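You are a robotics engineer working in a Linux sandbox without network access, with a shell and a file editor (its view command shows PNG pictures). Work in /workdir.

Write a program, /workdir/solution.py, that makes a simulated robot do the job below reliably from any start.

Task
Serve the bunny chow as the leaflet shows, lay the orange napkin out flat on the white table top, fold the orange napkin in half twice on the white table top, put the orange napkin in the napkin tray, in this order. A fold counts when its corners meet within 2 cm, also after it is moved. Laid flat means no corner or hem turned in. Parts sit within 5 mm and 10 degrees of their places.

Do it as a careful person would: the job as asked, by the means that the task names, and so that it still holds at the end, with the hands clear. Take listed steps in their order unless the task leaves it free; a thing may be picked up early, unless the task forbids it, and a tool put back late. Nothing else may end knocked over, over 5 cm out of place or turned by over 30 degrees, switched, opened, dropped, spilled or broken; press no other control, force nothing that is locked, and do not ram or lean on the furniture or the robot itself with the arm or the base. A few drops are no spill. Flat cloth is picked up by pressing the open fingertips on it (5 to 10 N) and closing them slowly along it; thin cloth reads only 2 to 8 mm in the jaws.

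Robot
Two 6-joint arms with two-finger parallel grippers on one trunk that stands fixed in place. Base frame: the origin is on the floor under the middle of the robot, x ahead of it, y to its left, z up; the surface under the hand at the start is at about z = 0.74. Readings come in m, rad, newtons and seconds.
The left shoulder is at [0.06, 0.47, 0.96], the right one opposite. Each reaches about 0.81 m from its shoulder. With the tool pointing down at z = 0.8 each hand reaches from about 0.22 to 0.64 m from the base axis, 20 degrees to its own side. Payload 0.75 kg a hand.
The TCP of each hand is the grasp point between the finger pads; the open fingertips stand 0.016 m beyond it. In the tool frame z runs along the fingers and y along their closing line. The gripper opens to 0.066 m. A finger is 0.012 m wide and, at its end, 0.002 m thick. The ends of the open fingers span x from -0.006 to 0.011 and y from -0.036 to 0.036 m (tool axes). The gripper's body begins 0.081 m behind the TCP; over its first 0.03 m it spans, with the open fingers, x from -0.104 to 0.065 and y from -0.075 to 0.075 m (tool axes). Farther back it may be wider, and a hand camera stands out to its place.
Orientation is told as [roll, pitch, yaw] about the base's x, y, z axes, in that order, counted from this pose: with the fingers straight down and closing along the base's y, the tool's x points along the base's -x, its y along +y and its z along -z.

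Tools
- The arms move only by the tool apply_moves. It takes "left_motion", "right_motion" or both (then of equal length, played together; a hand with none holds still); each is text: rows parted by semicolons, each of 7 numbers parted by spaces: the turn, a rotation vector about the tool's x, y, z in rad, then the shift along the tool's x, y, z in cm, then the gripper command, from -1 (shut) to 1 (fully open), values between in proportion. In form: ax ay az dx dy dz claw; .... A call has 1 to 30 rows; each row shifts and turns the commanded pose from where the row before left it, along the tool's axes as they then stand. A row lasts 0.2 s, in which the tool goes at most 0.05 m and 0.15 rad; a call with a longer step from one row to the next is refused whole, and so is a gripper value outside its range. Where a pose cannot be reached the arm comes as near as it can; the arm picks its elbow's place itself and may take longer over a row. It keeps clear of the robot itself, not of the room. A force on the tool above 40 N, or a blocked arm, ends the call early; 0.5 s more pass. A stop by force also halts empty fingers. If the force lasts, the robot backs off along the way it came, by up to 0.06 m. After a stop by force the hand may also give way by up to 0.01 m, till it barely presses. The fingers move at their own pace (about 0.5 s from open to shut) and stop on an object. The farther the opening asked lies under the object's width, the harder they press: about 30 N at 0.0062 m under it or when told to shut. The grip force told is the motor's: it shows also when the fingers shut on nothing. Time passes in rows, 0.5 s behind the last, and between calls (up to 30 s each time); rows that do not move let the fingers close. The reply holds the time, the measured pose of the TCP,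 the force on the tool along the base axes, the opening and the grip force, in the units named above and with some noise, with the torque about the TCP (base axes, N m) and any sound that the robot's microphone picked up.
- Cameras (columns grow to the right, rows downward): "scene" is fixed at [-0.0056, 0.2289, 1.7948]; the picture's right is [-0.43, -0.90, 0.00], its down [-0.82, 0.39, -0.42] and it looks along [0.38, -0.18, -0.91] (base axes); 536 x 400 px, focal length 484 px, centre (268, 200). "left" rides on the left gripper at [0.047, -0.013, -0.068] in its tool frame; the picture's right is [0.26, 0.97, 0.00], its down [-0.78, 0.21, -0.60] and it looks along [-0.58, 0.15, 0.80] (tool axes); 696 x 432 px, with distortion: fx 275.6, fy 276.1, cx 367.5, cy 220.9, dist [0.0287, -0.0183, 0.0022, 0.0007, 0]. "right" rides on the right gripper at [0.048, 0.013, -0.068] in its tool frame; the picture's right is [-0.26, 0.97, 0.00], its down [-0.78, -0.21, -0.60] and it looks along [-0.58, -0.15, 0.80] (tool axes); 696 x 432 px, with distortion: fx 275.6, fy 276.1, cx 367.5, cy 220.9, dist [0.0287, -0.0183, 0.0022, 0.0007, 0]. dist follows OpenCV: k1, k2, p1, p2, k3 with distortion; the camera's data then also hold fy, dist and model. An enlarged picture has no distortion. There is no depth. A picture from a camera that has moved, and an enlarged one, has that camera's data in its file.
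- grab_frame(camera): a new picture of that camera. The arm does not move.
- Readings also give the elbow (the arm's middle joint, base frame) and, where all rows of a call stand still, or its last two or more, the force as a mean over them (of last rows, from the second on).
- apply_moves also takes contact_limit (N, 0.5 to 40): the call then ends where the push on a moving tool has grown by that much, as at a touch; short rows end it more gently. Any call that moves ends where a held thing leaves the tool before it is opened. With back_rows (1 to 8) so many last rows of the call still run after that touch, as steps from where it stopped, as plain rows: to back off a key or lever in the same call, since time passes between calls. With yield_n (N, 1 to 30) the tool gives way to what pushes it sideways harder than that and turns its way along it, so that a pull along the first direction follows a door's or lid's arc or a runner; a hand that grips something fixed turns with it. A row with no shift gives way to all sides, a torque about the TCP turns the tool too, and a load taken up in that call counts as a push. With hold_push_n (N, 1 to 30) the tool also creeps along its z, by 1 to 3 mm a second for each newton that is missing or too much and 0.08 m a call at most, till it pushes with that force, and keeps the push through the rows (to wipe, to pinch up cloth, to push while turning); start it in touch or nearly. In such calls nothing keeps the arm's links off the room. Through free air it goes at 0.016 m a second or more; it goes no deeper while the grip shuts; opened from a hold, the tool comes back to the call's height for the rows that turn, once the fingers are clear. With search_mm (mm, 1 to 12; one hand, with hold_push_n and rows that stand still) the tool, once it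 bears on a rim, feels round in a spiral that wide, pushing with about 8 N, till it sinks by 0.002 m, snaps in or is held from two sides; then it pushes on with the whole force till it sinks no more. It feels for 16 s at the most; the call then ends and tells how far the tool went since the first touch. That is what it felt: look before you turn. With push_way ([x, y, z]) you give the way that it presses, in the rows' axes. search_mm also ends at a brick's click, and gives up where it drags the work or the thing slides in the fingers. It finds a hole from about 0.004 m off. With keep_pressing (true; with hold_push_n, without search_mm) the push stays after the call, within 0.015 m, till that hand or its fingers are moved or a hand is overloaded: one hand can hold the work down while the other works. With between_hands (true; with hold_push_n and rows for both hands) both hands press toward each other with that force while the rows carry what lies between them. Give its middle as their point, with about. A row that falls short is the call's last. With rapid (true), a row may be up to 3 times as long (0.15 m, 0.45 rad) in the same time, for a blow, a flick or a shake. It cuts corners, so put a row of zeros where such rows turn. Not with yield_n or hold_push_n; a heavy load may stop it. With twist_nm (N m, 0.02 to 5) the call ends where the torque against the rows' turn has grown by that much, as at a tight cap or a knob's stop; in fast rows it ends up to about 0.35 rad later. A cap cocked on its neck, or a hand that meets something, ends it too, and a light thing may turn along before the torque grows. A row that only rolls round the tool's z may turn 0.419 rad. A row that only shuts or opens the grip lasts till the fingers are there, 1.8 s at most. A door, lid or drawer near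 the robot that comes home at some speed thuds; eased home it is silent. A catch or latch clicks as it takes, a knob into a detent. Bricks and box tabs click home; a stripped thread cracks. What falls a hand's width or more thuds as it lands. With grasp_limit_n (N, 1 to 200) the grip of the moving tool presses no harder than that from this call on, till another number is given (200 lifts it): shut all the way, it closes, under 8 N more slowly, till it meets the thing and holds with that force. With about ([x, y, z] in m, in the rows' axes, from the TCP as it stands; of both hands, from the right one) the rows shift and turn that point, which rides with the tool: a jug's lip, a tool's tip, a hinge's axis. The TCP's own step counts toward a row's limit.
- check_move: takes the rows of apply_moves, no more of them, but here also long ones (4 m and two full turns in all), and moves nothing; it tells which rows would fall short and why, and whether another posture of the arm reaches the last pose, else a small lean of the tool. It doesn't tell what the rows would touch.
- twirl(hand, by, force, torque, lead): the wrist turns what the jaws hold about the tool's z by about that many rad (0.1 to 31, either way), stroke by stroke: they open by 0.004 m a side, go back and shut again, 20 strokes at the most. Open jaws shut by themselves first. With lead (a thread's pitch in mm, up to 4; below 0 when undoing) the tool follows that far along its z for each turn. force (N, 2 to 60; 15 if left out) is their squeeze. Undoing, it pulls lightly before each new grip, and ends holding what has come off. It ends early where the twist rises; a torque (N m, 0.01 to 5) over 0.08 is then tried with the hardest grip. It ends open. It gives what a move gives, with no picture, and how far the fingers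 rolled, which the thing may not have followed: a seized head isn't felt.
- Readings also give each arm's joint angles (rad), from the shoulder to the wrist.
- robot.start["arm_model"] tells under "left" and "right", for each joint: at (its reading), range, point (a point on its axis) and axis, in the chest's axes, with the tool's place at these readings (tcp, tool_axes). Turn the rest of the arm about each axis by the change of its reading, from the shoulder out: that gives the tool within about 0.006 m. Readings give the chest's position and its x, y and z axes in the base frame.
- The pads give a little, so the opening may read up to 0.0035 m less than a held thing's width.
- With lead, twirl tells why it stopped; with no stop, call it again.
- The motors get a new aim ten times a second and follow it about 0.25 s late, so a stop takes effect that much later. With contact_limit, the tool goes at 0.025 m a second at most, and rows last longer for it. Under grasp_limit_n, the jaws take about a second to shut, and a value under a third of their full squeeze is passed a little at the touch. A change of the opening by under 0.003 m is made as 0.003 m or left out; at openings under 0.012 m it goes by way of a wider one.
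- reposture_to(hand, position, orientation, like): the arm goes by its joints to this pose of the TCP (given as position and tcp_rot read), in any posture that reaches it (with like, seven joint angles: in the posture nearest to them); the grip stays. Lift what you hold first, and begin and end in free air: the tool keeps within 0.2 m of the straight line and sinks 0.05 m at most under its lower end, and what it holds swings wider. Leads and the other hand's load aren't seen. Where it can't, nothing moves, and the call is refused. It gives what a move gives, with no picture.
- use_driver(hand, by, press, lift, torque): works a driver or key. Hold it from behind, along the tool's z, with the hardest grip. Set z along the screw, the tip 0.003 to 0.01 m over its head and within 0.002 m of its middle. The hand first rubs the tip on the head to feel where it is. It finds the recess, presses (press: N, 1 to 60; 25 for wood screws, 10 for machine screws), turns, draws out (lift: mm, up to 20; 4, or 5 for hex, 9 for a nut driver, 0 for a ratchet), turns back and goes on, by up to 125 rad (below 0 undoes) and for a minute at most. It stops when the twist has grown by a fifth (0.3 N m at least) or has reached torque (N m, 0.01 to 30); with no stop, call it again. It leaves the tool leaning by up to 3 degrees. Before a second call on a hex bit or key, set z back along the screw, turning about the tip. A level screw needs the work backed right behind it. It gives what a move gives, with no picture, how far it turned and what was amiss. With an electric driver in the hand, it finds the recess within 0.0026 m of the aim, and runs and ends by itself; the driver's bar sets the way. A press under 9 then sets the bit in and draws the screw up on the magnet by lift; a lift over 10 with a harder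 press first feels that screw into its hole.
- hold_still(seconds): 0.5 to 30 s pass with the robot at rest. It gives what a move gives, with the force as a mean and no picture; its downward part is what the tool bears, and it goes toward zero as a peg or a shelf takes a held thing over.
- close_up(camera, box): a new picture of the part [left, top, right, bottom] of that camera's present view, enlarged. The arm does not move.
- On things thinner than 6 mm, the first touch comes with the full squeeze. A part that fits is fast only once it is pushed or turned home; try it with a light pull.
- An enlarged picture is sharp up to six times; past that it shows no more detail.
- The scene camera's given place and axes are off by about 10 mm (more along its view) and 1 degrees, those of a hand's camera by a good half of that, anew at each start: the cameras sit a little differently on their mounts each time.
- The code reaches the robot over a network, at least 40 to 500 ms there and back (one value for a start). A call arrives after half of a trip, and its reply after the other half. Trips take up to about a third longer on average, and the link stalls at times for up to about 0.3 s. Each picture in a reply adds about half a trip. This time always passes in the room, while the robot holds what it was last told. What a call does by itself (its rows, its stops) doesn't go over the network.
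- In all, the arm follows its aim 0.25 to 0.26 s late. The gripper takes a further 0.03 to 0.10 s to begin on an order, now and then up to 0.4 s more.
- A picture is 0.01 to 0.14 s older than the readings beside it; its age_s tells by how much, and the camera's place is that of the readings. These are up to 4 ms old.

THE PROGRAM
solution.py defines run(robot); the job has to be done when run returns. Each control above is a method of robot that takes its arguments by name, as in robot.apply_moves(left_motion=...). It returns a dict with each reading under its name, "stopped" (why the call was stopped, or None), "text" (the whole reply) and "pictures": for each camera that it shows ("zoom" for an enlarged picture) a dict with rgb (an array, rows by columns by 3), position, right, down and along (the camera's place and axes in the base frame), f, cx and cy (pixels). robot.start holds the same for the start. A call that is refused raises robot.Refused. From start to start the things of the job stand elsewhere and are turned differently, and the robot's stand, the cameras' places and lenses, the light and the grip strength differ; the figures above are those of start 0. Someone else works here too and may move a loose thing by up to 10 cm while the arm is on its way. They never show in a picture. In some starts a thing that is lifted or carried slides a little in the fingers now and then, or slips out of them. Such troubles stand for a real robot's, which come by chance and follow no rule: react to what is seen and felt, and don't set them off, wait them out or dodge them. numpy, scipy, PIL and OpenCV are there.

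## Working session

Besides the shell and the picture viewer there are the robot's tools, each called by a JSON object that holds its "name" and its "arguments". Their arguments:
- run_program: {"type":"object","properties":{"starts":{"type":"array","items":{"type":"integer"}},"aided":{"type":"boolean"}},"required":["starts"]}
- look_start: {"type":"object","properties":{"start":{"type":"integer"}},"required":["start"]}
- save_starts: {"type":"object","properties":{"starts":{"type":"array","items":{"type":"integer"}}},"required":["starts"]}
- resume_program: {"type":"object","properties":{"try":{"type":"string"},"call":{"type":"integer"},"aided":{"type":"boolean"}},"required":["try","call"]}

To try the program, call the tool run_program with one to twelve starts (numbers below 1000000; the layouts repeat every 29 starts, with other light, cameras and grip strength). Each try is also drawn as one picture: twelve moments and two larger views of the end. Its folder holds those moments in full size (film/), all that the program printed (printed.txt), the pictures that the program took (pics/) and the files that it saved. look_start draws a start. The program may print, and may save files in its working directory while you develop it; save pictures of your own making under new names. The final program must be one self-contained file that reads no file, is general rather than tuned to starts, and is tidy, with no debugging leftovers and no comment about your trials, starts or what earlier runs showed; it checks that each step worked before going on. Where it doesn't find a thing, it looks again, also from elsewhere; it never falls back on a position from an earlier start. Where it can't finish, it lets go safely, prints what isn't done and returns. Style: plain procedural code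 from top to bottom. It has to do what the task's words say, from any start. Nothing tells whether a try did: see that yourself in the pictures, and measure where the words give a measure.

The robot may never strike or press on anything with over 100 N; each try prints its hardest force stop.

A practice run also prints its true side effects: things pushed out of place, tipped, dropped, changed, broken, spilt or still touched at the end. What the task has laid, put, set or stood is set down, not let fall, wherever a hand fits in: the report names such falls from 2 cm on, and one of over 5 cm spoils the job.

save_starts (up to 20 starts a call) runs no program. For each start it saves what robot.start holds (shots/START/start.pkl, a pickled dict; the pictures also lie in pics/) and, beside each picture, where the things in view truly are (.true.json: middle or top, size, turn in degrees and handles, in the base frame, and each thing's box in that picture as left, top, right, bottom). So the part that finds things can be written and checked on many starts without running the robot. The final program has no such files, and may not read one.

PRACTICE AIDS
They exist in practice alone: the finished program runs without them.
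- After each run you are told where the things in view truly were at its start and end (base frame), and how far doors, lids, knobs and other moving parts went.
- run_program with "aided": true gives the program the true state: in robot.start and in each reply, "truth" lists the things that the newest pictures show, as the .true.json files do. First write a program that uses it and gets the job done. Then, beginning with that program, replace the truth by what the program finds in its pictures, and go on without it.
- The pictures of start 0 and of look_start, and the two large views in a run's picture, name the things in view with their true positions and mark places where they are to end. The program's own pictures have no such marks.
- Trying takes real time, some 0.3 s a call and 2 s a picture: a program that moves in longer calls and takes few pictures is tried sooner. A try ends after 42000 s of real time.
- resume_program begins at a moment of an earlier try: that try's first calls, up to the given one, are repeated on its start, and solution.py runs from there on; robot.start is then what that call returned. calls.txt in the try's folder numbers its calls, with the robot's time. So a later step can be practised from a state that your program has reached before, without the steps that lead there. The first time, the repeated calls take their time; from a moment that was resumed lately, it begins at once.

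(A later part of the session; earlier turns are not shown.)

```bash
cd /workdir; for s in 42 47 48 51; do echo "== $s"; grep -E "LAY|CHECK|gap \[|checkpoint" runs/152_start$s/dev.txt | sed -e 's/open.*top/top/' -e 's/\] [0-9-]*,[0-9-]*,[0-9-]* [0-9-]*,[0-9-]*,[0-9-]* [0-9-]*,[0-9-]*,[0-9-]* [0-9-]*,[0-9-]*,[0-9-]*/]/' -e 's/.*loose/loose/' | cut -c1-150 | sed -n '/room/,$p' | head -40; done; ls runs/152_start47 | head -80 | tr '\n' ' '
```

```text
== 42
checkpoint room call 226 time 346.4
LAYFLAT call 226 time 346.4
LAY share 0.333 slack 185 [0.82 0.   0.78 0.36] top 60 d01,12,23,30,02,13 [70, 153, 231, 136, 185, 195]
loose [13, 13] gap [(0.0016, 33), (0.004, 5)] 2 [2, 4]
LAY share 0.888 slack 17 [0.85 0.86 0.91 0.47] top 22 d01,12,23,30,02,13 [288, 263, 289, 288, 395, 402]
LAY share 0.925 slack 13 [0.9  0.96 0.97 0.64] top 11 d01,12,23,30,02,13 [291, 281, 293, 293, 415, 405]
LAY share 0.942 slack 3 [0.89 0.96 0.89 0.6 ] top 10 d01,12,23,30,02,13 [295, 289, 295, 294, 415, 414]
   stripes [-0.39  0.57]   stripes [ 0.55 -0.45]checkpoint flat call 317 time 517.5
 gap [(0.0032, 4), (0.0018, 33)] 0 [2, 2]
   CHECK 2 ok true 4
checkpoint f1 call 351 time 582.8
   CHECK 2 ok true 3
checkpoint turned call 375 time 635.0
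 gap [(0.004, 4), (0.0066, 14)] 2 [2, 3]
   CHECK 4 ok true 14
checkpoint f2 call 426 time 742.4
checkpoint beside call 453 time 790.3
 gap [(0.0, 24)] 0 [8]
checkpoint tray call 465 time 809.7
== 47
checkpoint room call 255 time 354.5
LAYFLAT call 255 time 354.5
LAY share 0.269 slack 205 [0.89 0.77 0.88 0.47] top 66 d01,12,23,30,02,13 [83, 76, 217, 110, 142, 183]
loose [11, 12] gap [(0.0019, 33), (0.0019, 34)] 0 [4, 5]
LAY share 0.883 slack 27 [0.57 0.82 0.93 0.6 ] top 16 d01,12,23,30,02,13 [290, 267, 286, 269, 399, 388]
LAY share 0.937 slack 7 [0.81 0.9  0.95 0.71] top 12 d01,12,23,30,02,13 [291, 283, 290, 289, 407, 408]
   stripes [-0.29  0.57]   stripes [ 0.52 -0.41]checkpoint flat call 319 time 467.0
 gap [(0.0024, 5), (0.0019, 33)] 0 [3, 3]
   CHECK 2 ok true 5
checkpoint f1 call 353 time 527.0
   CHECK 2 ok true 4
checkpoint turned call 378 time 571.5
 gap [(0.0087, 22), (0.0082, 21)] 0 [3, 3]
   CHECK 4 BAD true 89
LAYFLAT call 425 time 651.1
LAY share 0.271 slack 217 [0.66 0.34 0.8  0.68] top 29 d01,12,23,30,02,13 [89, 81, 17, 88, 78, 79]
loose [12, 11] gap [(0.0037, 12), (0.0041, 10)] 2 [5, 5]
LAY share 0.460 slack 100 [0.74 0.59 0.73 0.75] top 27 d01,12,23,30,02,13 [232, 72, 279, 158, 300, 210]
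loose [12, 12] gap [(0.0026, 6), (0.0024, 4)] 0 [6, 5]
LAY share 0.508 slack 96 [0.53 0.82 0.78 0.52] top 24 d01,12,23,30,02,13 [222, 84, 275, 164, 302, 226]
loose [12, 12] gap [(0.009, 33), (0.0031, 5)] 0 [6, 5]
LAY share 0.688 slack 98 [0.63 0.   0.72 0.33] top 25 d01,12,23,30,02,13 [148, 225, 240, 112, 193, 261]
loose [11, 12] gap [(0.0031, 7), (0.008, 20)] 0 [6, 5]
LAY FAILED
checkpoint layfail call 565 time 908.6
LAYFLAT call 565 time 908.6
LAY share 0.717 slack 90 [0.   0.   0.74 0.72] top 25 d01,12,23,30,02,13 [175, 227, 245, 102, 256, 255]
LAY share 0.717 slack 90 [0.   0.   0.7  0.64] top 25 d01,12,23,30,02,13 [175, 227, 245, 102, 256, 255]
LAY share 0.716 slack 91 [0.   0.   0.73 0.61] top 25 d01,12,23,30,02,13 [175, 227, 245, 102, 256, 255]
LAY share 0.716 slack 89 [0.   0.   0.72 0.58] top 25 d01,12,23,30,02,13 [175, 227, 245, 102, 256, 255]
LAY FAILED
checkpoint layfail2 call 618 time 1010.8
== 48
checkpoint room call 268 time 320.1
LAYFLAT call 268 time 320.1
LAY share 0.278 slack 199 [0.95 0.33 0.79 0.81] top 66 d01,12,23,30,02,13 [57, 130, 216, 116, 157, 167]
loose [13, 13] gap [(0.0017, 21), (0.002, 21)] 0 [5, 4]
LAY share 0.926 slack 19 [0.65 0.91 0.95 0.76] top 13 d01,12,23,30,02,13 [289, 286, 291, 274, 410, 396]
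LAY share 0.955 slack 3 [0.85 0.88 0.92 0.82] top 7 d01,12,23,30,02,13 [291, 292, 295, 287, 411, 413]
   stripes [-0.39  0.53]   stripes [ 0.54 -0.41]checkpoint flat call 336 time 436.2
 gap [(0.0017, 20), (0.0049, 3)] 2 [3, 2]
   CHECK 2 ok true 67
LAYFLAT call 370 time 494.6
LAY share 0.465 slack 88 [0.9  0.81 0.78 0.74] top 16 d01,12,23,30,02,13 [250, 67, 295, 4, 291, 254]
loose [13, 13] gap [(0.0064, 6), (0.0061, 5)] 2 [5, 4]
LAY share 0.307 slack 206 [0.   0.43 0.   0.  ] top 30 d01,12,23,30,02,13 [61, 253, 202, 96, 250, 61]
LAY share 0.316 slack 148 [0.43 0.   0.   0.53] top 32 d01,12,23,30,02,13 [67, 251, 191, 99, 239, 68]
LAY share 0.312 slack 138 [0.46 0.   0.   0.  ] top 31 d01,12,23,30,02,13 [65, 263, 210, 97, 246, 65]
loose [13, 12] gap [(0.0041, 4), (0.0035, 21)] 2 [5, 2]
LAY FAILED
checkpoint layfail call 475 time 688.7
LAYFLAT call 475 time 688.7
LAY share 0.573 slack 110 [0.   0.89 0.66 0.61] top 26 d01,12,23,30,02,13 [78, 233, 261, 205, 308, 193]
LAY share 0.594 slack 111 [0.   0.88 0.66 0.41] top 28 d01,12,23,30,02,13 [81, 261, 272, 204, 336, 195]
loose [12, 9] gap [(0.002, 21), (0.0023, 21)] 0 [4, 7]
LAY share 0.603 slack 111 [0.   0.97 0.39 0.  ] top 26 d01,12,23,30,02,13 [69, 256, 233, 220, 321, 200]
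loose [12, 14] gap [(0.002, 21), (0.011, 19)] 0 [5, 4]
LAY share 0.626 slack 113 [0.   0.94 0.84 0.  ] top 28 d01,12,23,30,02,13 [155, 239, 229, 292, 394, 187]
loose [13, 12] gap [(0.0032, 20), (0.0032, 3)] 0 [6, 4]
LAY FAILED
checkpoint layfail2 call 612 time 917.5
== 51
checkpoint room call 234 time 326.4
LAYFLAT call 234 time 326.4
LAY share 0.292 slack 220 [0.9  0.   0.88 0.  ] top 62 d01,12,23,30,02,13 [68, 121, 207, 102, 168, 157]
loose [13, 13] gap [(0.004, 8), (0.0037, 3)] 2 [5, 3]
LAY share 0.854 slack 45 [0.31 0.88 0.93 0.35] top 26 d01,12,23,30,02,13 [287, 231, 255, 247, 373, 348]
LAY share 0.889 slack 34 [0.   0.82 0.94 0.61] top 25 d01,12,23,30,02,13 [291, 251, 267, 254, 385, 367]
LAY share 0.936 slack 11 [0.32 0.9  0.92 0.55] top 16 d01,12,23,30,02,13 [291, 291, 283, 260, 402, 393]
   stripes [-0.28  0.56]   stripes [ 0.47 -0.39]checkpoint flat call 333 time 509.9
 gap [(0.0043, 3), (0.0037, 3)] 2 [3, 1]
   CHECK 2 ok true 34
LAYFLAT call 370 time 581.6
LAY share 0.462 slack 89 [0.64 0.93 0.76 0.62] top 22 d01,12,23,30,02,13 [294, 3, 268, 34, 296, 266]
loose [13, 12] gap [(0.0065, 8), (0.0025, 9)] 2 [4, 3]
LAY share 0.481 slack 154 [0.51 0.73 0.   0.6 ] top 32 d01,12,23,30,02,13 [259, 249, 277, 45, 319, 229]
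loose [11, 13] gap [(0.0034, 7), (0.0053, 3)] 2 [5, 3]
LAY share 0.490 slack 144 [0.   0.52 0.83 0.65] top 33 d01,12,23,30,02,13 [177, 269, 222, 78, 284, 202]
loose [11, 13] gap [(0.0022, 26), (0.0043, 4)] 2 [5, 3]
LAY share 0.567 slack 165 [0.   0.66 0.82 0.6 ] top 38 d01,12,23,30,02,13 [235, 282, 253, 91, 329, 247]
loose [13, 13] gap [(0.0015, 26), (0.005, 3)] 2 [4, 4]
LAY FAILED
checkpoint layfail call 526 time 887.6
LAYFLAT call 526 time 887.6
LAY share 0.548 slack 120 [0.5  0.42 0.   0.  ] top 30 d01,12,23,30,02,13 [193, 240, 204, 125, 231, 290]
loose [13, 13] gap [(0.0047, 8), (0.004, 4)] 2 [4, 4]
LAY share 0.649 slack 98 [0.   0.   0.   0.33] top 25 d01,12,23,30,02,13 [241, 228, 247, 143, 297, 310]
LAY share 0.649 slack 98 [0.   0.   0.   0.32] top 25 d01,12,23,30,02,13 [241, 228, 247, 143, 297, 310]
LAY share 0.652 slack 95 [0. 0. 0. 0.] top 25 d01,12,23,30,02,13 [241, 228, 247, 143, 297, 310]
LAY FAILED
checkpoint layfail2 call 608 time 1065.1
calls.txt ck_f1.pkl ck_flat.pkl ck_layfail.pkl ck_layfail2.pkl ck_room.pkl ck_served.pkl ck_turned.pkl dev.txt film film.png log.pkl pics printed.txt solution.py x01_lay.png x02_lay.png x03_lay.png x04_side.png x05_side.png x06_hang.png x07_L2.png x08_L2.png x09_side.png x10_side.png x11_side.png x12_hang.png x13_L4.png x14_lay.png x15_lay.png x16_lay.png x17_lay.png x18_lay.png x19_lay.png x20_lay.png x21_lay.png 
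```

```bash
cd /workdir; cat mg.py; cat src/p4_room.py; cat src/p6_board.py
```

```text
# mg.py RUN H glob [index] [crop]: one picture for each start
import sys,glob,cv2,numpy as np
H=int(sys.argv[2]);ims=[]
for r in sorted(glob.glob('runs/%s_start*'%sys.argv[1]),key=lambda r:int(r.split('start')[1])):
    fs=sorted(glob.glob(r+'/'+sys.argv[3]+'.png'))
    if len(sys.argv)>4 and sys.argv[4]!='all': fs=eval('fs[%s]'%sys.argv[4])
    for f in fs:
        i=cv2.imread(f)
        if len(sys.argv)>5: a,b,c,d=map(int,sys.argv[5].split(','));i=i[b:d,a:c]
        i=cv2.resize(i,(int(H*i.shape[1]/i.shape[0]),H),interpolation=cv2.INTER_AREA);cv2.putText(i,r.split('start')[1]+':'+f.split('/')[-1][1:-4],(2,14),0,.5,(0,160,0),2);ims.append(i)
L=[[]]
for i in ims:
    if sum(k.shape[1] for k in L[-1])+i.shape[1]>2000: L.append([])
    L[-1].append(i)
L=[np.hstack(l) for l in L];W=max(r.shape[1] for r in L)
cv2.imwrite('v/a.png',np.vstack([np.pad(r,((0,0),(0,W-r.shape[1]),(0,0))) for r in L]))


# ---------------------------------------------------------------- keeping clear

# The hand's body as boxes of (x from, x to, half y, back from, back to), counted from the fingertips.
HAND_BOXES = ((-0.04, 0.028, 0.078, 0.088, 0.122), (0.028, 0.062, 0.024, 0.085, 0.11),
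              (-0.12, -0.04, 0.027, 0.11, 0.155), (-0.043, 0.025, 0.04, 0.13, 0.21))
DECK_FRONT, DECK_TOP = 0.165, 0.89


def hand_points(opening):
    """Points on the hand's surface in the tool's axes, the fingers' ends left out."""
    points = [(x, sign * (opening / 2 + y), -back) for back in (0.008, 0.018, 0.03, 0.045, 0.06, 0.075)
              for x in (-0.005 - 0.4 * back, 0.0, 0.005 + 0.26 * back)
              for y in (0.09 * back, 0.002 + min(0.42 * back, 0.028)) for sign in (-1, 1)]
    for low, high, half, *backs in HAND_BOXES:
        points += [(x, y, -back) for x in np.linspace(low, high, 3) for y in np.linspace(-half, half, 2 + int(half / 0.015))
                   for back in backs]
    return np.array(points)


def clearance(poses, points, skip=()):
    """For each pose, how near these points of the hand come to anything."""
    points = poses[..., None, :3] + points @ np.swapaxes(attitude(poses), -1, -2)
    gaps = [points[..., 2] - TABLE + 0.012, np.maximum(points[..., 0] - DECK_FRONT + 0.01, points[..., 2] - DECK_TOP)]
    gaps += [np.maximum(*distance_to(name, points)) for name in PLACE if name in SIZE and name not in skip]
    if "leaflet" in PLACE:
        aside = np.abs(own_frame(PLACE["leaflet"], points)[..., 1]) - LEAFLET_HALF
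        gaps.append(np.max([0.9 * before_leaflet(points), aside, points[..., 2] - TABLE - LEAFLET_HEIGHT], 0) - 0.004)
    return np.min(gaps, 0).min(-1)


def unwound(hand, poses):
    """These poses, with each yaw on the turn that the wrist can take."""
    poses, outward = np.array(poses, float), bearing(hand, poses)
    poses[..., 5] = outward + wrap(poses[..., 5] - outward)
    return poses


def strain(hand, poses):
    """0 where the arm is at ease, rising to 1 near its limits and to 100 beyond them."""
    q = joints_for(hand, poses)
    room = np.minimum(q - JOINT_LOW, JOINT_HIGH - q).min(-1)
    return np.where(reachable(hand, poses), np.maximum(np.clip(1 - room / 0.2, 0, 1), np.clip(2 - q[..., 2] / 0.4, 0, 1)), 100.0)


def backed(poses, by):
    """These poses, drawn back along the fingers."""
    poses = np.array(poses, float)
    poses[..., :3] -= by * attitude(poses)[..., 2]
    return poses


def combinations(*choices):
    return np.stack(np.meshgrid(*choices, indexing="ij"), -1).reshape(-1, len(choices))


def travel(hand, goal, opening=None, load=None, skip=(), pace=0.03):
    """Go to a pose over whatever lies between; load holds points of what the hand carries."""
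    start = ARM[hand]["goal"]
    points = np.vstack([hand_points(OPENING if load is None else gap(hand)), [[0, 0, 0]] if load is None else load])
    best = (-1.0, None)
    for height, pull in combinations(max(start[2], goal[2]) + np.arange(0, 0.15, 0.015), [0.0, 0.1]):
        first, last = np.r_[start[:2], height, start[3:]], np.r_[goal[:2], height, goal[3:]]
        middle = (first + last) / 2
        middle[0] = max(middle[0] - pull, min(middle[0], 0.32))
        room = clearance(np.vstack([np.linspace(first, middle, 12)[1:], np.linspace(middle, last, 12)[:-1]]), points, skip).min()
        if room > best[0] + 0.003:
            best = (room, [first, middle, last, goal] if pull else [first, last, goal])
        if room > 0.028:
            break
    return glide({hand: best[1]}, pace, opening)


def park(hand):
    if length(ARM[hand]["goal"] - rest_pose(hand)) > 0.01:
        travel(hand, rest_pose(hand))


def view_pose(hand, target, distance, yaw=None):
    """A clear pose from which the hand's camera looks down on this point as steeply as it can."""
    target = at_height(target, TABLE)
    yaw = bearing(hand, target) / 2 if yaw is None else yaw
    angles = combinations([-0.3, 0.0, 0.3], np.arange(-0.7, 0.55, 0.1), yaw + np.arange(-1.2, 1.3, 0.3))
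    poses = unwound(hand, aim_camera(hand, target, distance, angles))
    eyes, _ = camera_at(hand, poses[:, :3], attitude(poses), ARM[hand]["fault"])
    cost = (length(unit(eyes - target)[:, :2]) * 3 + np.abs(angles[:, 0]) + np.abs(angles[:, 2] - yaw) * 0.4 + strain(hand, poses)
            + 50 * (clearance(poses, hand_points(OPENING)) < 0.035) + 50 * (poses[:, 2] < TABLE + 0.09))
    return poses[cost.argmin()]


def nearer_hand(point):
    return "left" if point[1] > 0.05 else "right"


def look_at(hand, target, distance, **carrying):
    park(other(hand))
    travel(hand, view_pose(hand, target, distance), **(carrying or {"opening": OPENING}))
    return look(hand)


# ---------------------------------------------------------------- touching down

def push_felt(hand):
    return JOB["reply"][hand + "_wrist_force"][2] - ARM[hand]["idle"]


def lower(poses, heights):
    """Come down to these poses through these heights, noting at the first what force is felt in free air."""
    for step, height in enumerate(heights):
        creep({hand: raised(pose, height) for hand, pose in poses.items()}, pace=0.012)
        if not step:
            for hand in poses:
                ARM[hand]["idle"] = JOB["reply"][hand + "_wrist_force"][2]


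def press(hands, force, deepest=0.004):
    """Lean the shoulders on until the hands push down with this force, or have sunk that far below their goals."""
    for _ in range(8):
        weak = [hand for hand in hands if push_felt(hand) < force - 1 and where(hand)[2] > ARM[hand]["goal"][2] - deepest]
        if not weak:
            return
        for hand in weak:
            ARM[hand]["lead"][1] += np.clip((force - push_felt(hand)) / 700, 0.002, 0.012)
        play({hand: [np.r_[ARM[hand]["goal"], ARM[hand]["opening"]]] * 2 for hand in weak})


# ---------------------------------------------------------------- making room for the napkin

NAPKIN = 0.298


def napkin_spot():
    """The middle of the place where the napkin is to be spread: before the leaflet, beside the tray."""
    farthest = PLACE["leaflet"][0] if "leaflet" in PLACE else JOB["edge"] + 0.41
    x = min(max(JOB["edge"] + 0.185, 0.42), farthest - 0.185)
    return np.array([max(x, 0.365), min(0.03, outline("tray")[:, 1].min() - 0.19)])


def see_board():
    """Measure the board, looking farther around where it has been moved."""
    hand = nearer_hand(PLACE["board"])
    for distance, reach in ((0.3, 0.04), (0.36, 0.14)):
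        view = look_at(hand, PLACE["board"], distance)
        if measure(view, "board", 0.0) or measure(view, "board", reach):
            return True
    return False


def push_poses(hand, sign):
    """Leaning poses with both fingertips at the side of the board from which it is pushed to the left (1) or right (-1)."""
    yaw = PLACE["board"][2]
    push = sign * np.pi / 2 + wrap(yaw - sign * np.pi / 2, np.pi / 2)
    touch = PLACE["board"][:2] - SIZE["board"][int(abs(np.cos(push - yaw)) < 0.7)] * way(push)
    return unwound(hand, [[*touch, TABLE + 0.007, 0.0, -lean * np.cos(flip), push + flip]
                          for lean in np.arange(0.2, 1.05, 0.1) for flip in (0.0, np.pi)])


def slide_board(target):
    """Push the board, with what is on it, sideways to this point.  True once it is seen there."""
    for _ in range(8):
        if not see_board():
            return False
        ahead, aside = np.clip(target[:2] - PLACE["board"][:2], -0.06, 0.06)
        print('   slide', PLACE['board'], target)  #D
        if abs(aside) < 0.012:
            return True
        sign, plans = np.sign(aside), []
        before = np.array([0, -0.014 * sign, 0, 0, 0, 0])
        after = np.array([np.clip(ahead, -0.2 * abs(aside), 0.2 * abs(aside)), aside, 0, 0, 0, 0])
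        for hand in HANDS:
            poses = push_poses(hand, sign)
            cost = (awkwardness(hand, poses, np.full(len(poses), OPENING), ["board", "heap"]) + np.abs(poses[:, 4])
                    + strain(hand, poses + before) + strain(hand, poses + after))
            plans.append((cost.min(), hand, cost.argmin()))
        cost, hand, choice = min(plans)
        if cost > 100:
            return False
        planned = push_poses(hand, sign)[choice]
        print('   push', hand, planned, cost)  #D
        park(other(hand))
        travel(hand, raised(planned + before, 0.06), OPENING)
        measure(look(hand), "board", 0.14)
        pose = push_poses(hand, sign)[choice]
        if length(pose[:2] - planned[:2]) < 0.015:
            lower({hand: pose + before}, [0.03, 0.012, 0.0])
            creep({hand: pose + after}, pace=0.005)
            creep({hand: raised(pose + after + before, 0.008)})
            glide({hand: raised(pose + after + before, 0.07)}, pace=0.012, fine=True)
            renew_aim(hand)
            settle("board", PLACE["board"] + after[:3])
    return False


def make_room():
    """Push the board to the right until the napkin has room beside it."""
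    excess = outline("board")[:, 1].max() - (JOB["spot"][1] - 0.195)
    return excess < 0.012 or slide_board(PLACE["board"][:2] - [0, excess])
```

```bash
cd /workdir; python3 - <<'P'
import glob,cv2,numpy as np
rows=[]
for s in (47,48,51):
    fs=sorted(glob.glob('runs/152_start%d/x*_lay.png'%s))
    k=[i for i,f in enumerate(fs) if int(f.split('/x')[-1][:2])>6][0]
    fs=fs[:1]+fs[k:k+5]
    ims=[cv2.resize(cv2.imread(f),(330,330),interpolation=cv2.INTER_AREA) for f in fs]
    rows.append(np.hstack(ims))
cv2.imwrite('v/a.png',np.vstack(rows))
P
```

```text
(no output)
```

View /workdir/v/a.png

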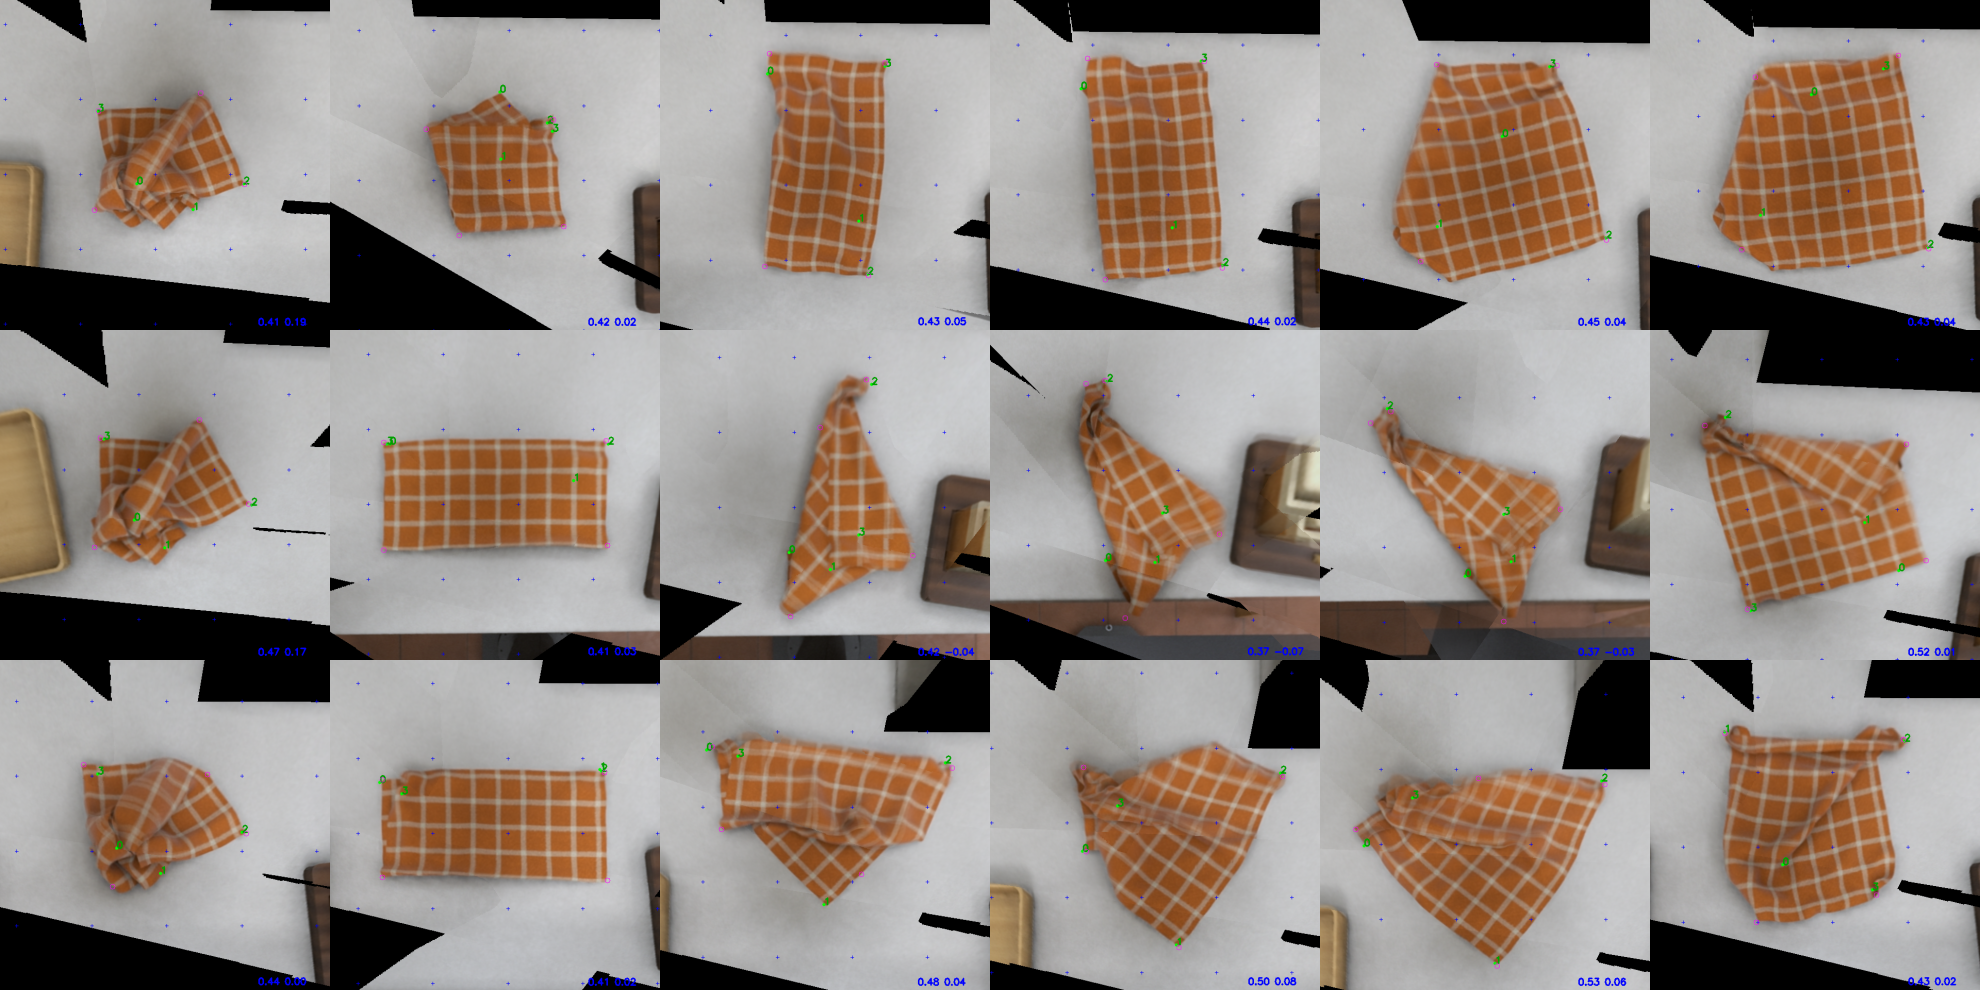

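```bash
cd /workdir; for s in 42 45 46 47 48 49 50 51 52 53; do echo "== $s"; grep -E "^LAY |FOLD 1|hang|low|   off|CHECK 2" runs/152_start$s/dev.txt | sed -n '1,/CHECK 2/p' | tail -6 | sed -e 's/\] [0-9-]*,[0-9-]*,[0-9-]* [0-9-]*,[0-9-]*,[0-9-]* [0-9-]*,[0-9-]*,[0-9-]* [0-9-]*,[0-9-]*,[0-9-]*/]/' | cut -c1-170 | grep -v FOLD; done
```

```text
== 42
LAY share 0.942 slack 3 [0.89 0.96 0.89 0.6 ] open 0.99 top 10 d01,12,23,30,02,13 [295, 289, 295, 294, 415, 414]
   hang 2>1: -11,5,2 3>0: -2,2,0 | z 21 top 169 
   low [9, 12] [0.0016, 0.0018] 2>1: -2,1,1 3>0: 0,3,1 | z 2 top 23 
   off 2>1: -1,1,1 3>0: 0,3,2 | z 1 top 10 
   CHECK 2 ok true 4
== 45
LAY share 0.959 slack 8 [0.6  0.85 0.93 0.63] open 0.98 top 9 d01,12,23,30,02,13 [290, 293, 291, 293, 405, 420]
   hang 2>1: -12,-2,5 3>0: -1,3,3 | z 20 top 168 
   low [10, 12] [0.0017, 0.002] 2>1: -2,-8,0 3>0: 2,5,0 | z 1 top 22 
   off 2>1: -3,-8,0 3>0: 1,5,0 | z 1 top 15 
   CHECK 2 ok true 8
== 46
LAY share 0.953 slack 4 [0.96 0.9  0.98 0.38] open 0.97 top 9 d01,12,23,30,02,13 [293, 290, 295, 281, 409, 411]
   hang 2>1: -24,3,6 3>0: -1,0,-1 | z 19 top 166 
   low [9, 9] [0.0017, 0.0017] 2>1: 1,0,1 3>0: -4,1,0 | z 1 top 21 
   off 2>1: 1,1,1 3>0: -4,2,1 | z 1 top 12 
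   CHECK 2 ok true 5
== 47
LAY share 0.937 slack 7 [0.81 0.9  0.95 0.71] open 0.97 top 12 d01,12,23,30,02,13 [291, 283, 290, 289, 407, 408]
   hang 2>1: -25,6,8 3>0: 0,4,-1 | z 18 top 166 
   low [11, 10] [0.0022, 0.0019] 2>1: 3,2,0 3>0: -1,2,4 | z 1 top 21 
   off 2>1: 4,1,0 3>0: -2,2,4 | z 1 top 8 
   CHECK 2 ok true 5
== 48
LAY share 0.955 slack 3 [0.85 0.88 0.92 0.82] open 0.98 top 7 d01,12,23,30,02,13 [291, 292, 295, 287, 411, 413]
   hang 2>1: -25,7,3 3>0: -2,-2,2 | z 18 top 164 
   low [10, 10] [0.002, 0.0017] 2>1: -47,48,1 3>0: 0,-4,2 | z 1 top 23 
   off 2>1: -48,47,0 3>0: 0,-4,2 | z 1 top 16 
   CHECK 2 ok true 67
== 49
LAY share 0.957 slack 2 [0.6  0.97 0.99 0.63] open 0.99 top 11 d01,12,23,30,02,13 [296, 286, 297, 293, 416, 413]
   hang 2>1: -13,8,9 3>0: 0,4,1 | z 17 top 166 
   low [11, 11] [0.0016, 0.0021] 2>1: 3,5,4 3>0: -1,5,0 | z 1 top 23 
   off 2>1: 3,5,5 3>0: -1,5,0 | z 1 top 12 
   CHECK 2 ok true 8
== 50
LAY share 0.927 slack 9 [0.54 0.76 0.96 0.69] open 0.94 top 14 d01,12,23,30,02,13 [295, 292, 276, 290, 413, 402]
   hang 2>1: -21,3,2 3>0: -5,4,3 | z 18 top 164 
   low [11, 9] [0.0023, 0.0017] 2>1: 1,3,0 3>0: 6,3,16 | z 1 top 21 
   off 2>1: 2,2,0 3>0: 5,3,16 | z 1 top 17 
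   CHECK 2 ok true 17
== 51
LAY share 0.936 slack 11 [0.32 0.9  0.92 0.55] open 0.97 top 16 d01,12,23,30,02,13 [291, 291, 283, 260, 402, 393]
   hang 2>1: -3,4,7 3>0: 7,19,11 | z 17 top 164 
   low [10, 9] [0.0019, 0.0019] 2>1: 2,2,0 3>0: 18,28,-1 | z 1 top 22 
   off 2>1: 2,2,0 3>0: 18,28,-1 | z 1 top 22 
   CHECK 2 ok true 34
== 52
LAY share 0.952 slack 3 [0.9  0.9  0.98 0.76] open 0.98 top 9 d01,12,23,30,02,13 [293, 290, 295, 290, 407, 419]
   hang 2>1: -19,-3,6 3>0: -2,-4,-1 | z 17 top 166 
   low [11, 10] [0.0022, 0.0019] 2>1: 3,-3,7 3>0: -4,-4,0 | z 1 top 21 
   off 2>1: 3,-3,7 3>0: -4,-3,0 | z 1 top 11 
   CHECK 2 ok true 8
== 53
LAY share 0.957 slack 6 [0.4  0.86 0.97 0.65] open 0.99 top 7 d01,12,23,30,02,13 [293, 291, 280, 280, 408, 401]
   hang 2>1: -32,1,7 3>0: 4,5,8 | z 15 top 168 
   low [10, 11] [0.0019, 0.0019] 2>1: 0,-5,8 3>0: -1,-2,0 | z 2 top 22 
   off 2>1: 1,-5,8 3>0: -1,-2,0 | z 2 top 10 
   CHECK 2 ok true 9
```

```bash
cd /workdir; cat src/p3_survey.py; cat runs/152_start43/dev.txt | head -30; cat runs/152_start43/printed.txt | head
```

```text
# ---------------------------------------------------------------- calibration

FAULT_SPREAD = np.r_[0.02, 0.012, 0.012, 0.05, 0.04, 0.06, 0.008, 0.008, 0.008, [0.012] * 3, [0.01] * 3]
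LOOSE = np.array([0.03, 0.03, 0.02, 0.1, 0.1, 0.15])


def finger_edges():
    rows = []
    for sign in (-1, 1):
        end, near, far = (finger_points(OPENING, sign, back) for back in (0.0, 0.03, 0.045))
        for a, b, count in ((near[0], end[0], 14), (end[1], end[2], 7), (end[2], far[2], 14)):
            points = a + np.linspace(0.15, 0.85, count)[:, None] * (b - a)
            rows.append(np.c_[points, np.tile(np.r_[sign * unit(b - a), -4, 0, 0], (count, 1))])
    return np.vstack(rows)


def sighting(view, name, fit, floor):
    """A fit, kept as the shape's pose in the camera's frame with a matrix that weighs errors in it."""
    spread = np.linalg.inv(fit["information"] + np.diag(1 / LOOSE ** 2)) + np.diag(np.square(floor))
    return dict(hand=view["hand"], joints=view["joints"], name=name, weigh=np.linalg.inv(np.linalg.cholesky(spread)),
                origin=view["axes"].T @ (fit["origin"] - view["eye"]), axes=view["axes"].T @ fit["axes"])


def sight_fingers(hand, views):
    """Find the open fingers, which stay dark in all pictures; they show where the camera truly sits."""
    tone = np.zeros_like(views[0]["tone"])
    tone[..., 0] = np.minimum(np.max([view["tone"][..., 0] for view in views], 0), 0.7)
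    view = dict(views[0], tone=tone, eye=ARM[hand]["mount"][0], axes=ARM[hand]["mount"][1])
    edges, shifts = finger_edges(), np.arange(-0.03, 0.0301, 0.002)
    shifts = np.stack(np.meshgrid(shifts, shifts, shifts), -1).reshape(-1, 1, 3)
    pixels = project(view, edges[:, :3] + shifts)
    across = 4 * unit(project(view, edges[:, :3] + 0.001 * edges[:, 3:6] + shifts) - pixels)[..., ::-1] * [-1, 1]
    light = cv2.GaussianBlur(tone[..., 0], (0, 0), 2.5)
    score = (sample(light, pixels + across, 0.3) - sample(light, pixels - across, 0.3)).mean(1)
    fit = fit_shape(view, lambda eye: edges, shifts[score.argmax(), 0], np.eye(3), [0.01] * 3 + [0.012] * 3,
                    free=view["inside"] > 0)
    return [sighting(view, "fingers", fit, [0.0001] * 3 + [0.004, 0.004, 0.002])] if fit["share"] > 0.7 else []


def calibrate(sightings):
    """Find both arms' faults, with the places of the board and the tray, from all sightings.
    Gives each sighting's remaining error."""
    names = sorted({s["name"] for s in sightings} - {"fingers"})

    def errors(x):
        rows = []
        for s in sightings:
            fault = x[:15] if s["hand"] == "left" else x[15:30]
            if s["name"] == "fingers":
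                tool = origin, axes = np.zeros(3), np.eye(3)
            else:
                tool = true_tool(s["hand"], s["joints"], fault)
                origin, axes = lying_at(x[30:].reshape(-1, 3)[names.index(s["name"])])
            eye, camera = camera_at(s["hand"], *tool, fault)
            rows.append(s["weigh"] @ np.r_[axes.T @ (eye + camera @ s["origin"] - origin), spin_of(axes.T @ camera @ s["axes"])])
        return np.array(rows)

    def cost(x):
        rows = errors(x)
        return np.r_[(rows / (1 + (rows ** 2).sum(1, keepdims=True) / 25) ** 0.25).ravel(), x[:30] / np.tile(FAULT_SPREAD, 2)]

    start = np.concatenate([ARM[hand]["fault"] for hand in HANDS] + [PLACE[name] for name in names])
    x = least_squares(cost, start, x_scale=0.01, max_nfev=20, ftol=1e-4).x
    for hand, fault in zip(HANDS, (x[:15], x[15:30])):
        aimed = joints_for(hand, ARM[hand]["goal"])
        ARM[hand]["fault"] = fault
        tcp, axes = true_tool(hand, aimed, fault)
        ARM[hand]["goal"] = make_pose(hand, tcp + axes @ TIP, axes)
    PLACE.update(zip(names, x[30:].reshape(-1, 3)))
    return length(errors(x))


def sight_things(view):
    """Measure the board and the tray in one picture, near where they are thought to lie."""
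    found = []
    for name, period, floor in (("board", np.pi, [0.0003] * 3 + [0.002] * 3), ("tray", np.pi / 2, [0.001] * 3 + [0.006] * 3)):
        if shown(view, outline(name)) > 0.45 and length(view["eye"][:2] - PLACE[name][:2]) < 0.33:
            guess, _ = spot([view], name, PLACE[name][:2] - 0.04, PLACE[name][:2] + 0.04)
            guess[2] = PLACE[name][2] + wrap(guess[2] - PLACE[name][2], period)
            fits = [fit_thing(view, name, *lying_at(place), LOOSE, reaches=(16, 10, 6, 3, 2, 2)) for place in (PLACE[name], guess)]
            fit = max(fits, key=lambda fit: fit["met"])
            if fit["met"] > (110 if name == "board" else 80) and fit["share"] > 0.55:
                found.append(sighting(view, name, fit, floor))
    return found


def aim_camera(hand, target, distance, angles):
    """Poses with these angles that show the target in the free part of the hand's picture."""
    poses = np.c_[np.zeros((len(angles), 3)), angles]
    axes = attitude(poses)
    offset, mounted = camera_at(hand, np.zeros(3), np.eye(3), ARM[hand]["fault"])
    ray = mounted @ unit(np.array([0.0, -0.42, 1.0]))
    poses[:, :3] = target - axes @ (offset + distance * ray - TIP)
    return poses


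def calibration_poses(hand, name, count):
    """Poses as unlike each other as may be, all of which show this thing."""
    target = at_height(PLACE[name], TABLE)
    angles = np.stack(np.meshgrid([-0.35, 0, 0.35], np.arange(-0.7, 0.6, 0.2),
                                  bearing(hand, target) + np.arange(-1.8, 1.9, 0.45)), -1).reshape(-1, 3)
    poses = np.vstack([aim_camera(hand, target, distance, angles) for distance in (0.26, 0.33)])
    poses = poses[reachable(hand, poses) & (poses[:, 2] > 0.9) & (poses[:, 0] > 0.22) & (poses[:, 0] < 0.44)]
    joints = joints_for(hand, poses) * [2, 2, 2, 1, 1, 0.6]
    chosen = [int(np.abs(poses[:, 3:5]).sum(1).argmin())] if len(poses) else []
    while 0 < len(chosen) < min(count, len(poses)):
        chosen.append(int(length(joints[:, None] - joints[chosen]).min(1).argmax()))
    return list(poses[chosen][np.argsort(poses[chosen, 5])])


def overview_poses(hand, shift):
    side = SIDE[hand]
    return [np.array([x, side * y + shift, z, 0.0, pitch, -0.26 * side])
            for x, y, z, pitch in ((0.28, 0.3, 1.06, 0.15), (0.39, 0.22, 1.06, 0.05), (0.46, 0.32, 1.06, -0.15))]


def overview(hands, shift):
    """Pictures of the whole table from high up."""
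    views = []
    for step in range(3):
        glide({hand: overview_poses(hand, shift * SIDE[hand])[step] for hand in hands}, opening=OPENING)
        views += [look(hand) for hand in hands]
    return views


def find_board_and_tray(views):
    """Find both roughly, and which way round the board lies."""
    for name in ("board", "tray"):
        PLACE[name], score = spot(views, name, (0.15, -0.7), (0.65, 0.8))
        if score < 0.25:
            return False
    PLACE["board"] = max((PLACE["board"] + [0, 0, half] for half in (0, np.pi)), key=lambda place: sum(
        fit_thing(view, "board", *lying_at(place), LOOSE, reaches=(10, 6, 3, 2))["met"] for view in views))
    return True


def survey(shift):
    """Look over the table and calibrate both arms on the fingers, the board and the tray.
    Gives the pictures taken, or none if they do not agree."""
    views = overview(HANDS, shift)
    for hand in HANDS:
        ARM[hand]["white"] = np.median([view["white"] for view in views if view["hand"] == hand], 0)
    sightings = [s for hand in HANDS for s in sight_fingers(hand, [view for view in views if view["hand"] == hand])]
    if sightings:
        calibrate(sightings)
    if not find_board_and_tray([place_view(view) for view in views]):
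        return []
    sightings += [s for view in views for s in sight_things(view)]
    for plan in ({"right": ("board", 6), "left": ("tray", 4)}, {"left": ("board", 4)}):
        if sightings:
            calibrate(sightings)
        poses = {hand: calibration_poses(hand, *plan[hand]) if hand in plan else [rest_pose(hand)] for hand in HANDS}
        for step in range(max(len(p) for p in poses.values())):
            glide({hand: poses[hand][step] for hand in HANDS if step < len(poses[hand])})
            for hand in plan:
                if step < len(poses[hand]):
                    views.append(look(hand))
                    sightings += sight_things(views[-1])
    sound = [s for s, error in zip(sightings, calibrate(sightings)) if error < 9] if sightings else []
    if len(sound) < 0.7 * len(sightings) or any(sum(s["hand"] == hand for s in sound) < 5 for hand in HANDS):
        return []
    calibrate(sound)
    return [place_view(view) for view in views]
Not done: loaf, plug, chutney, carrot, raita, spoon, napkin laid flat, first fold, second fold, napkin in the tray, board back in its place
END [] 86.7
```

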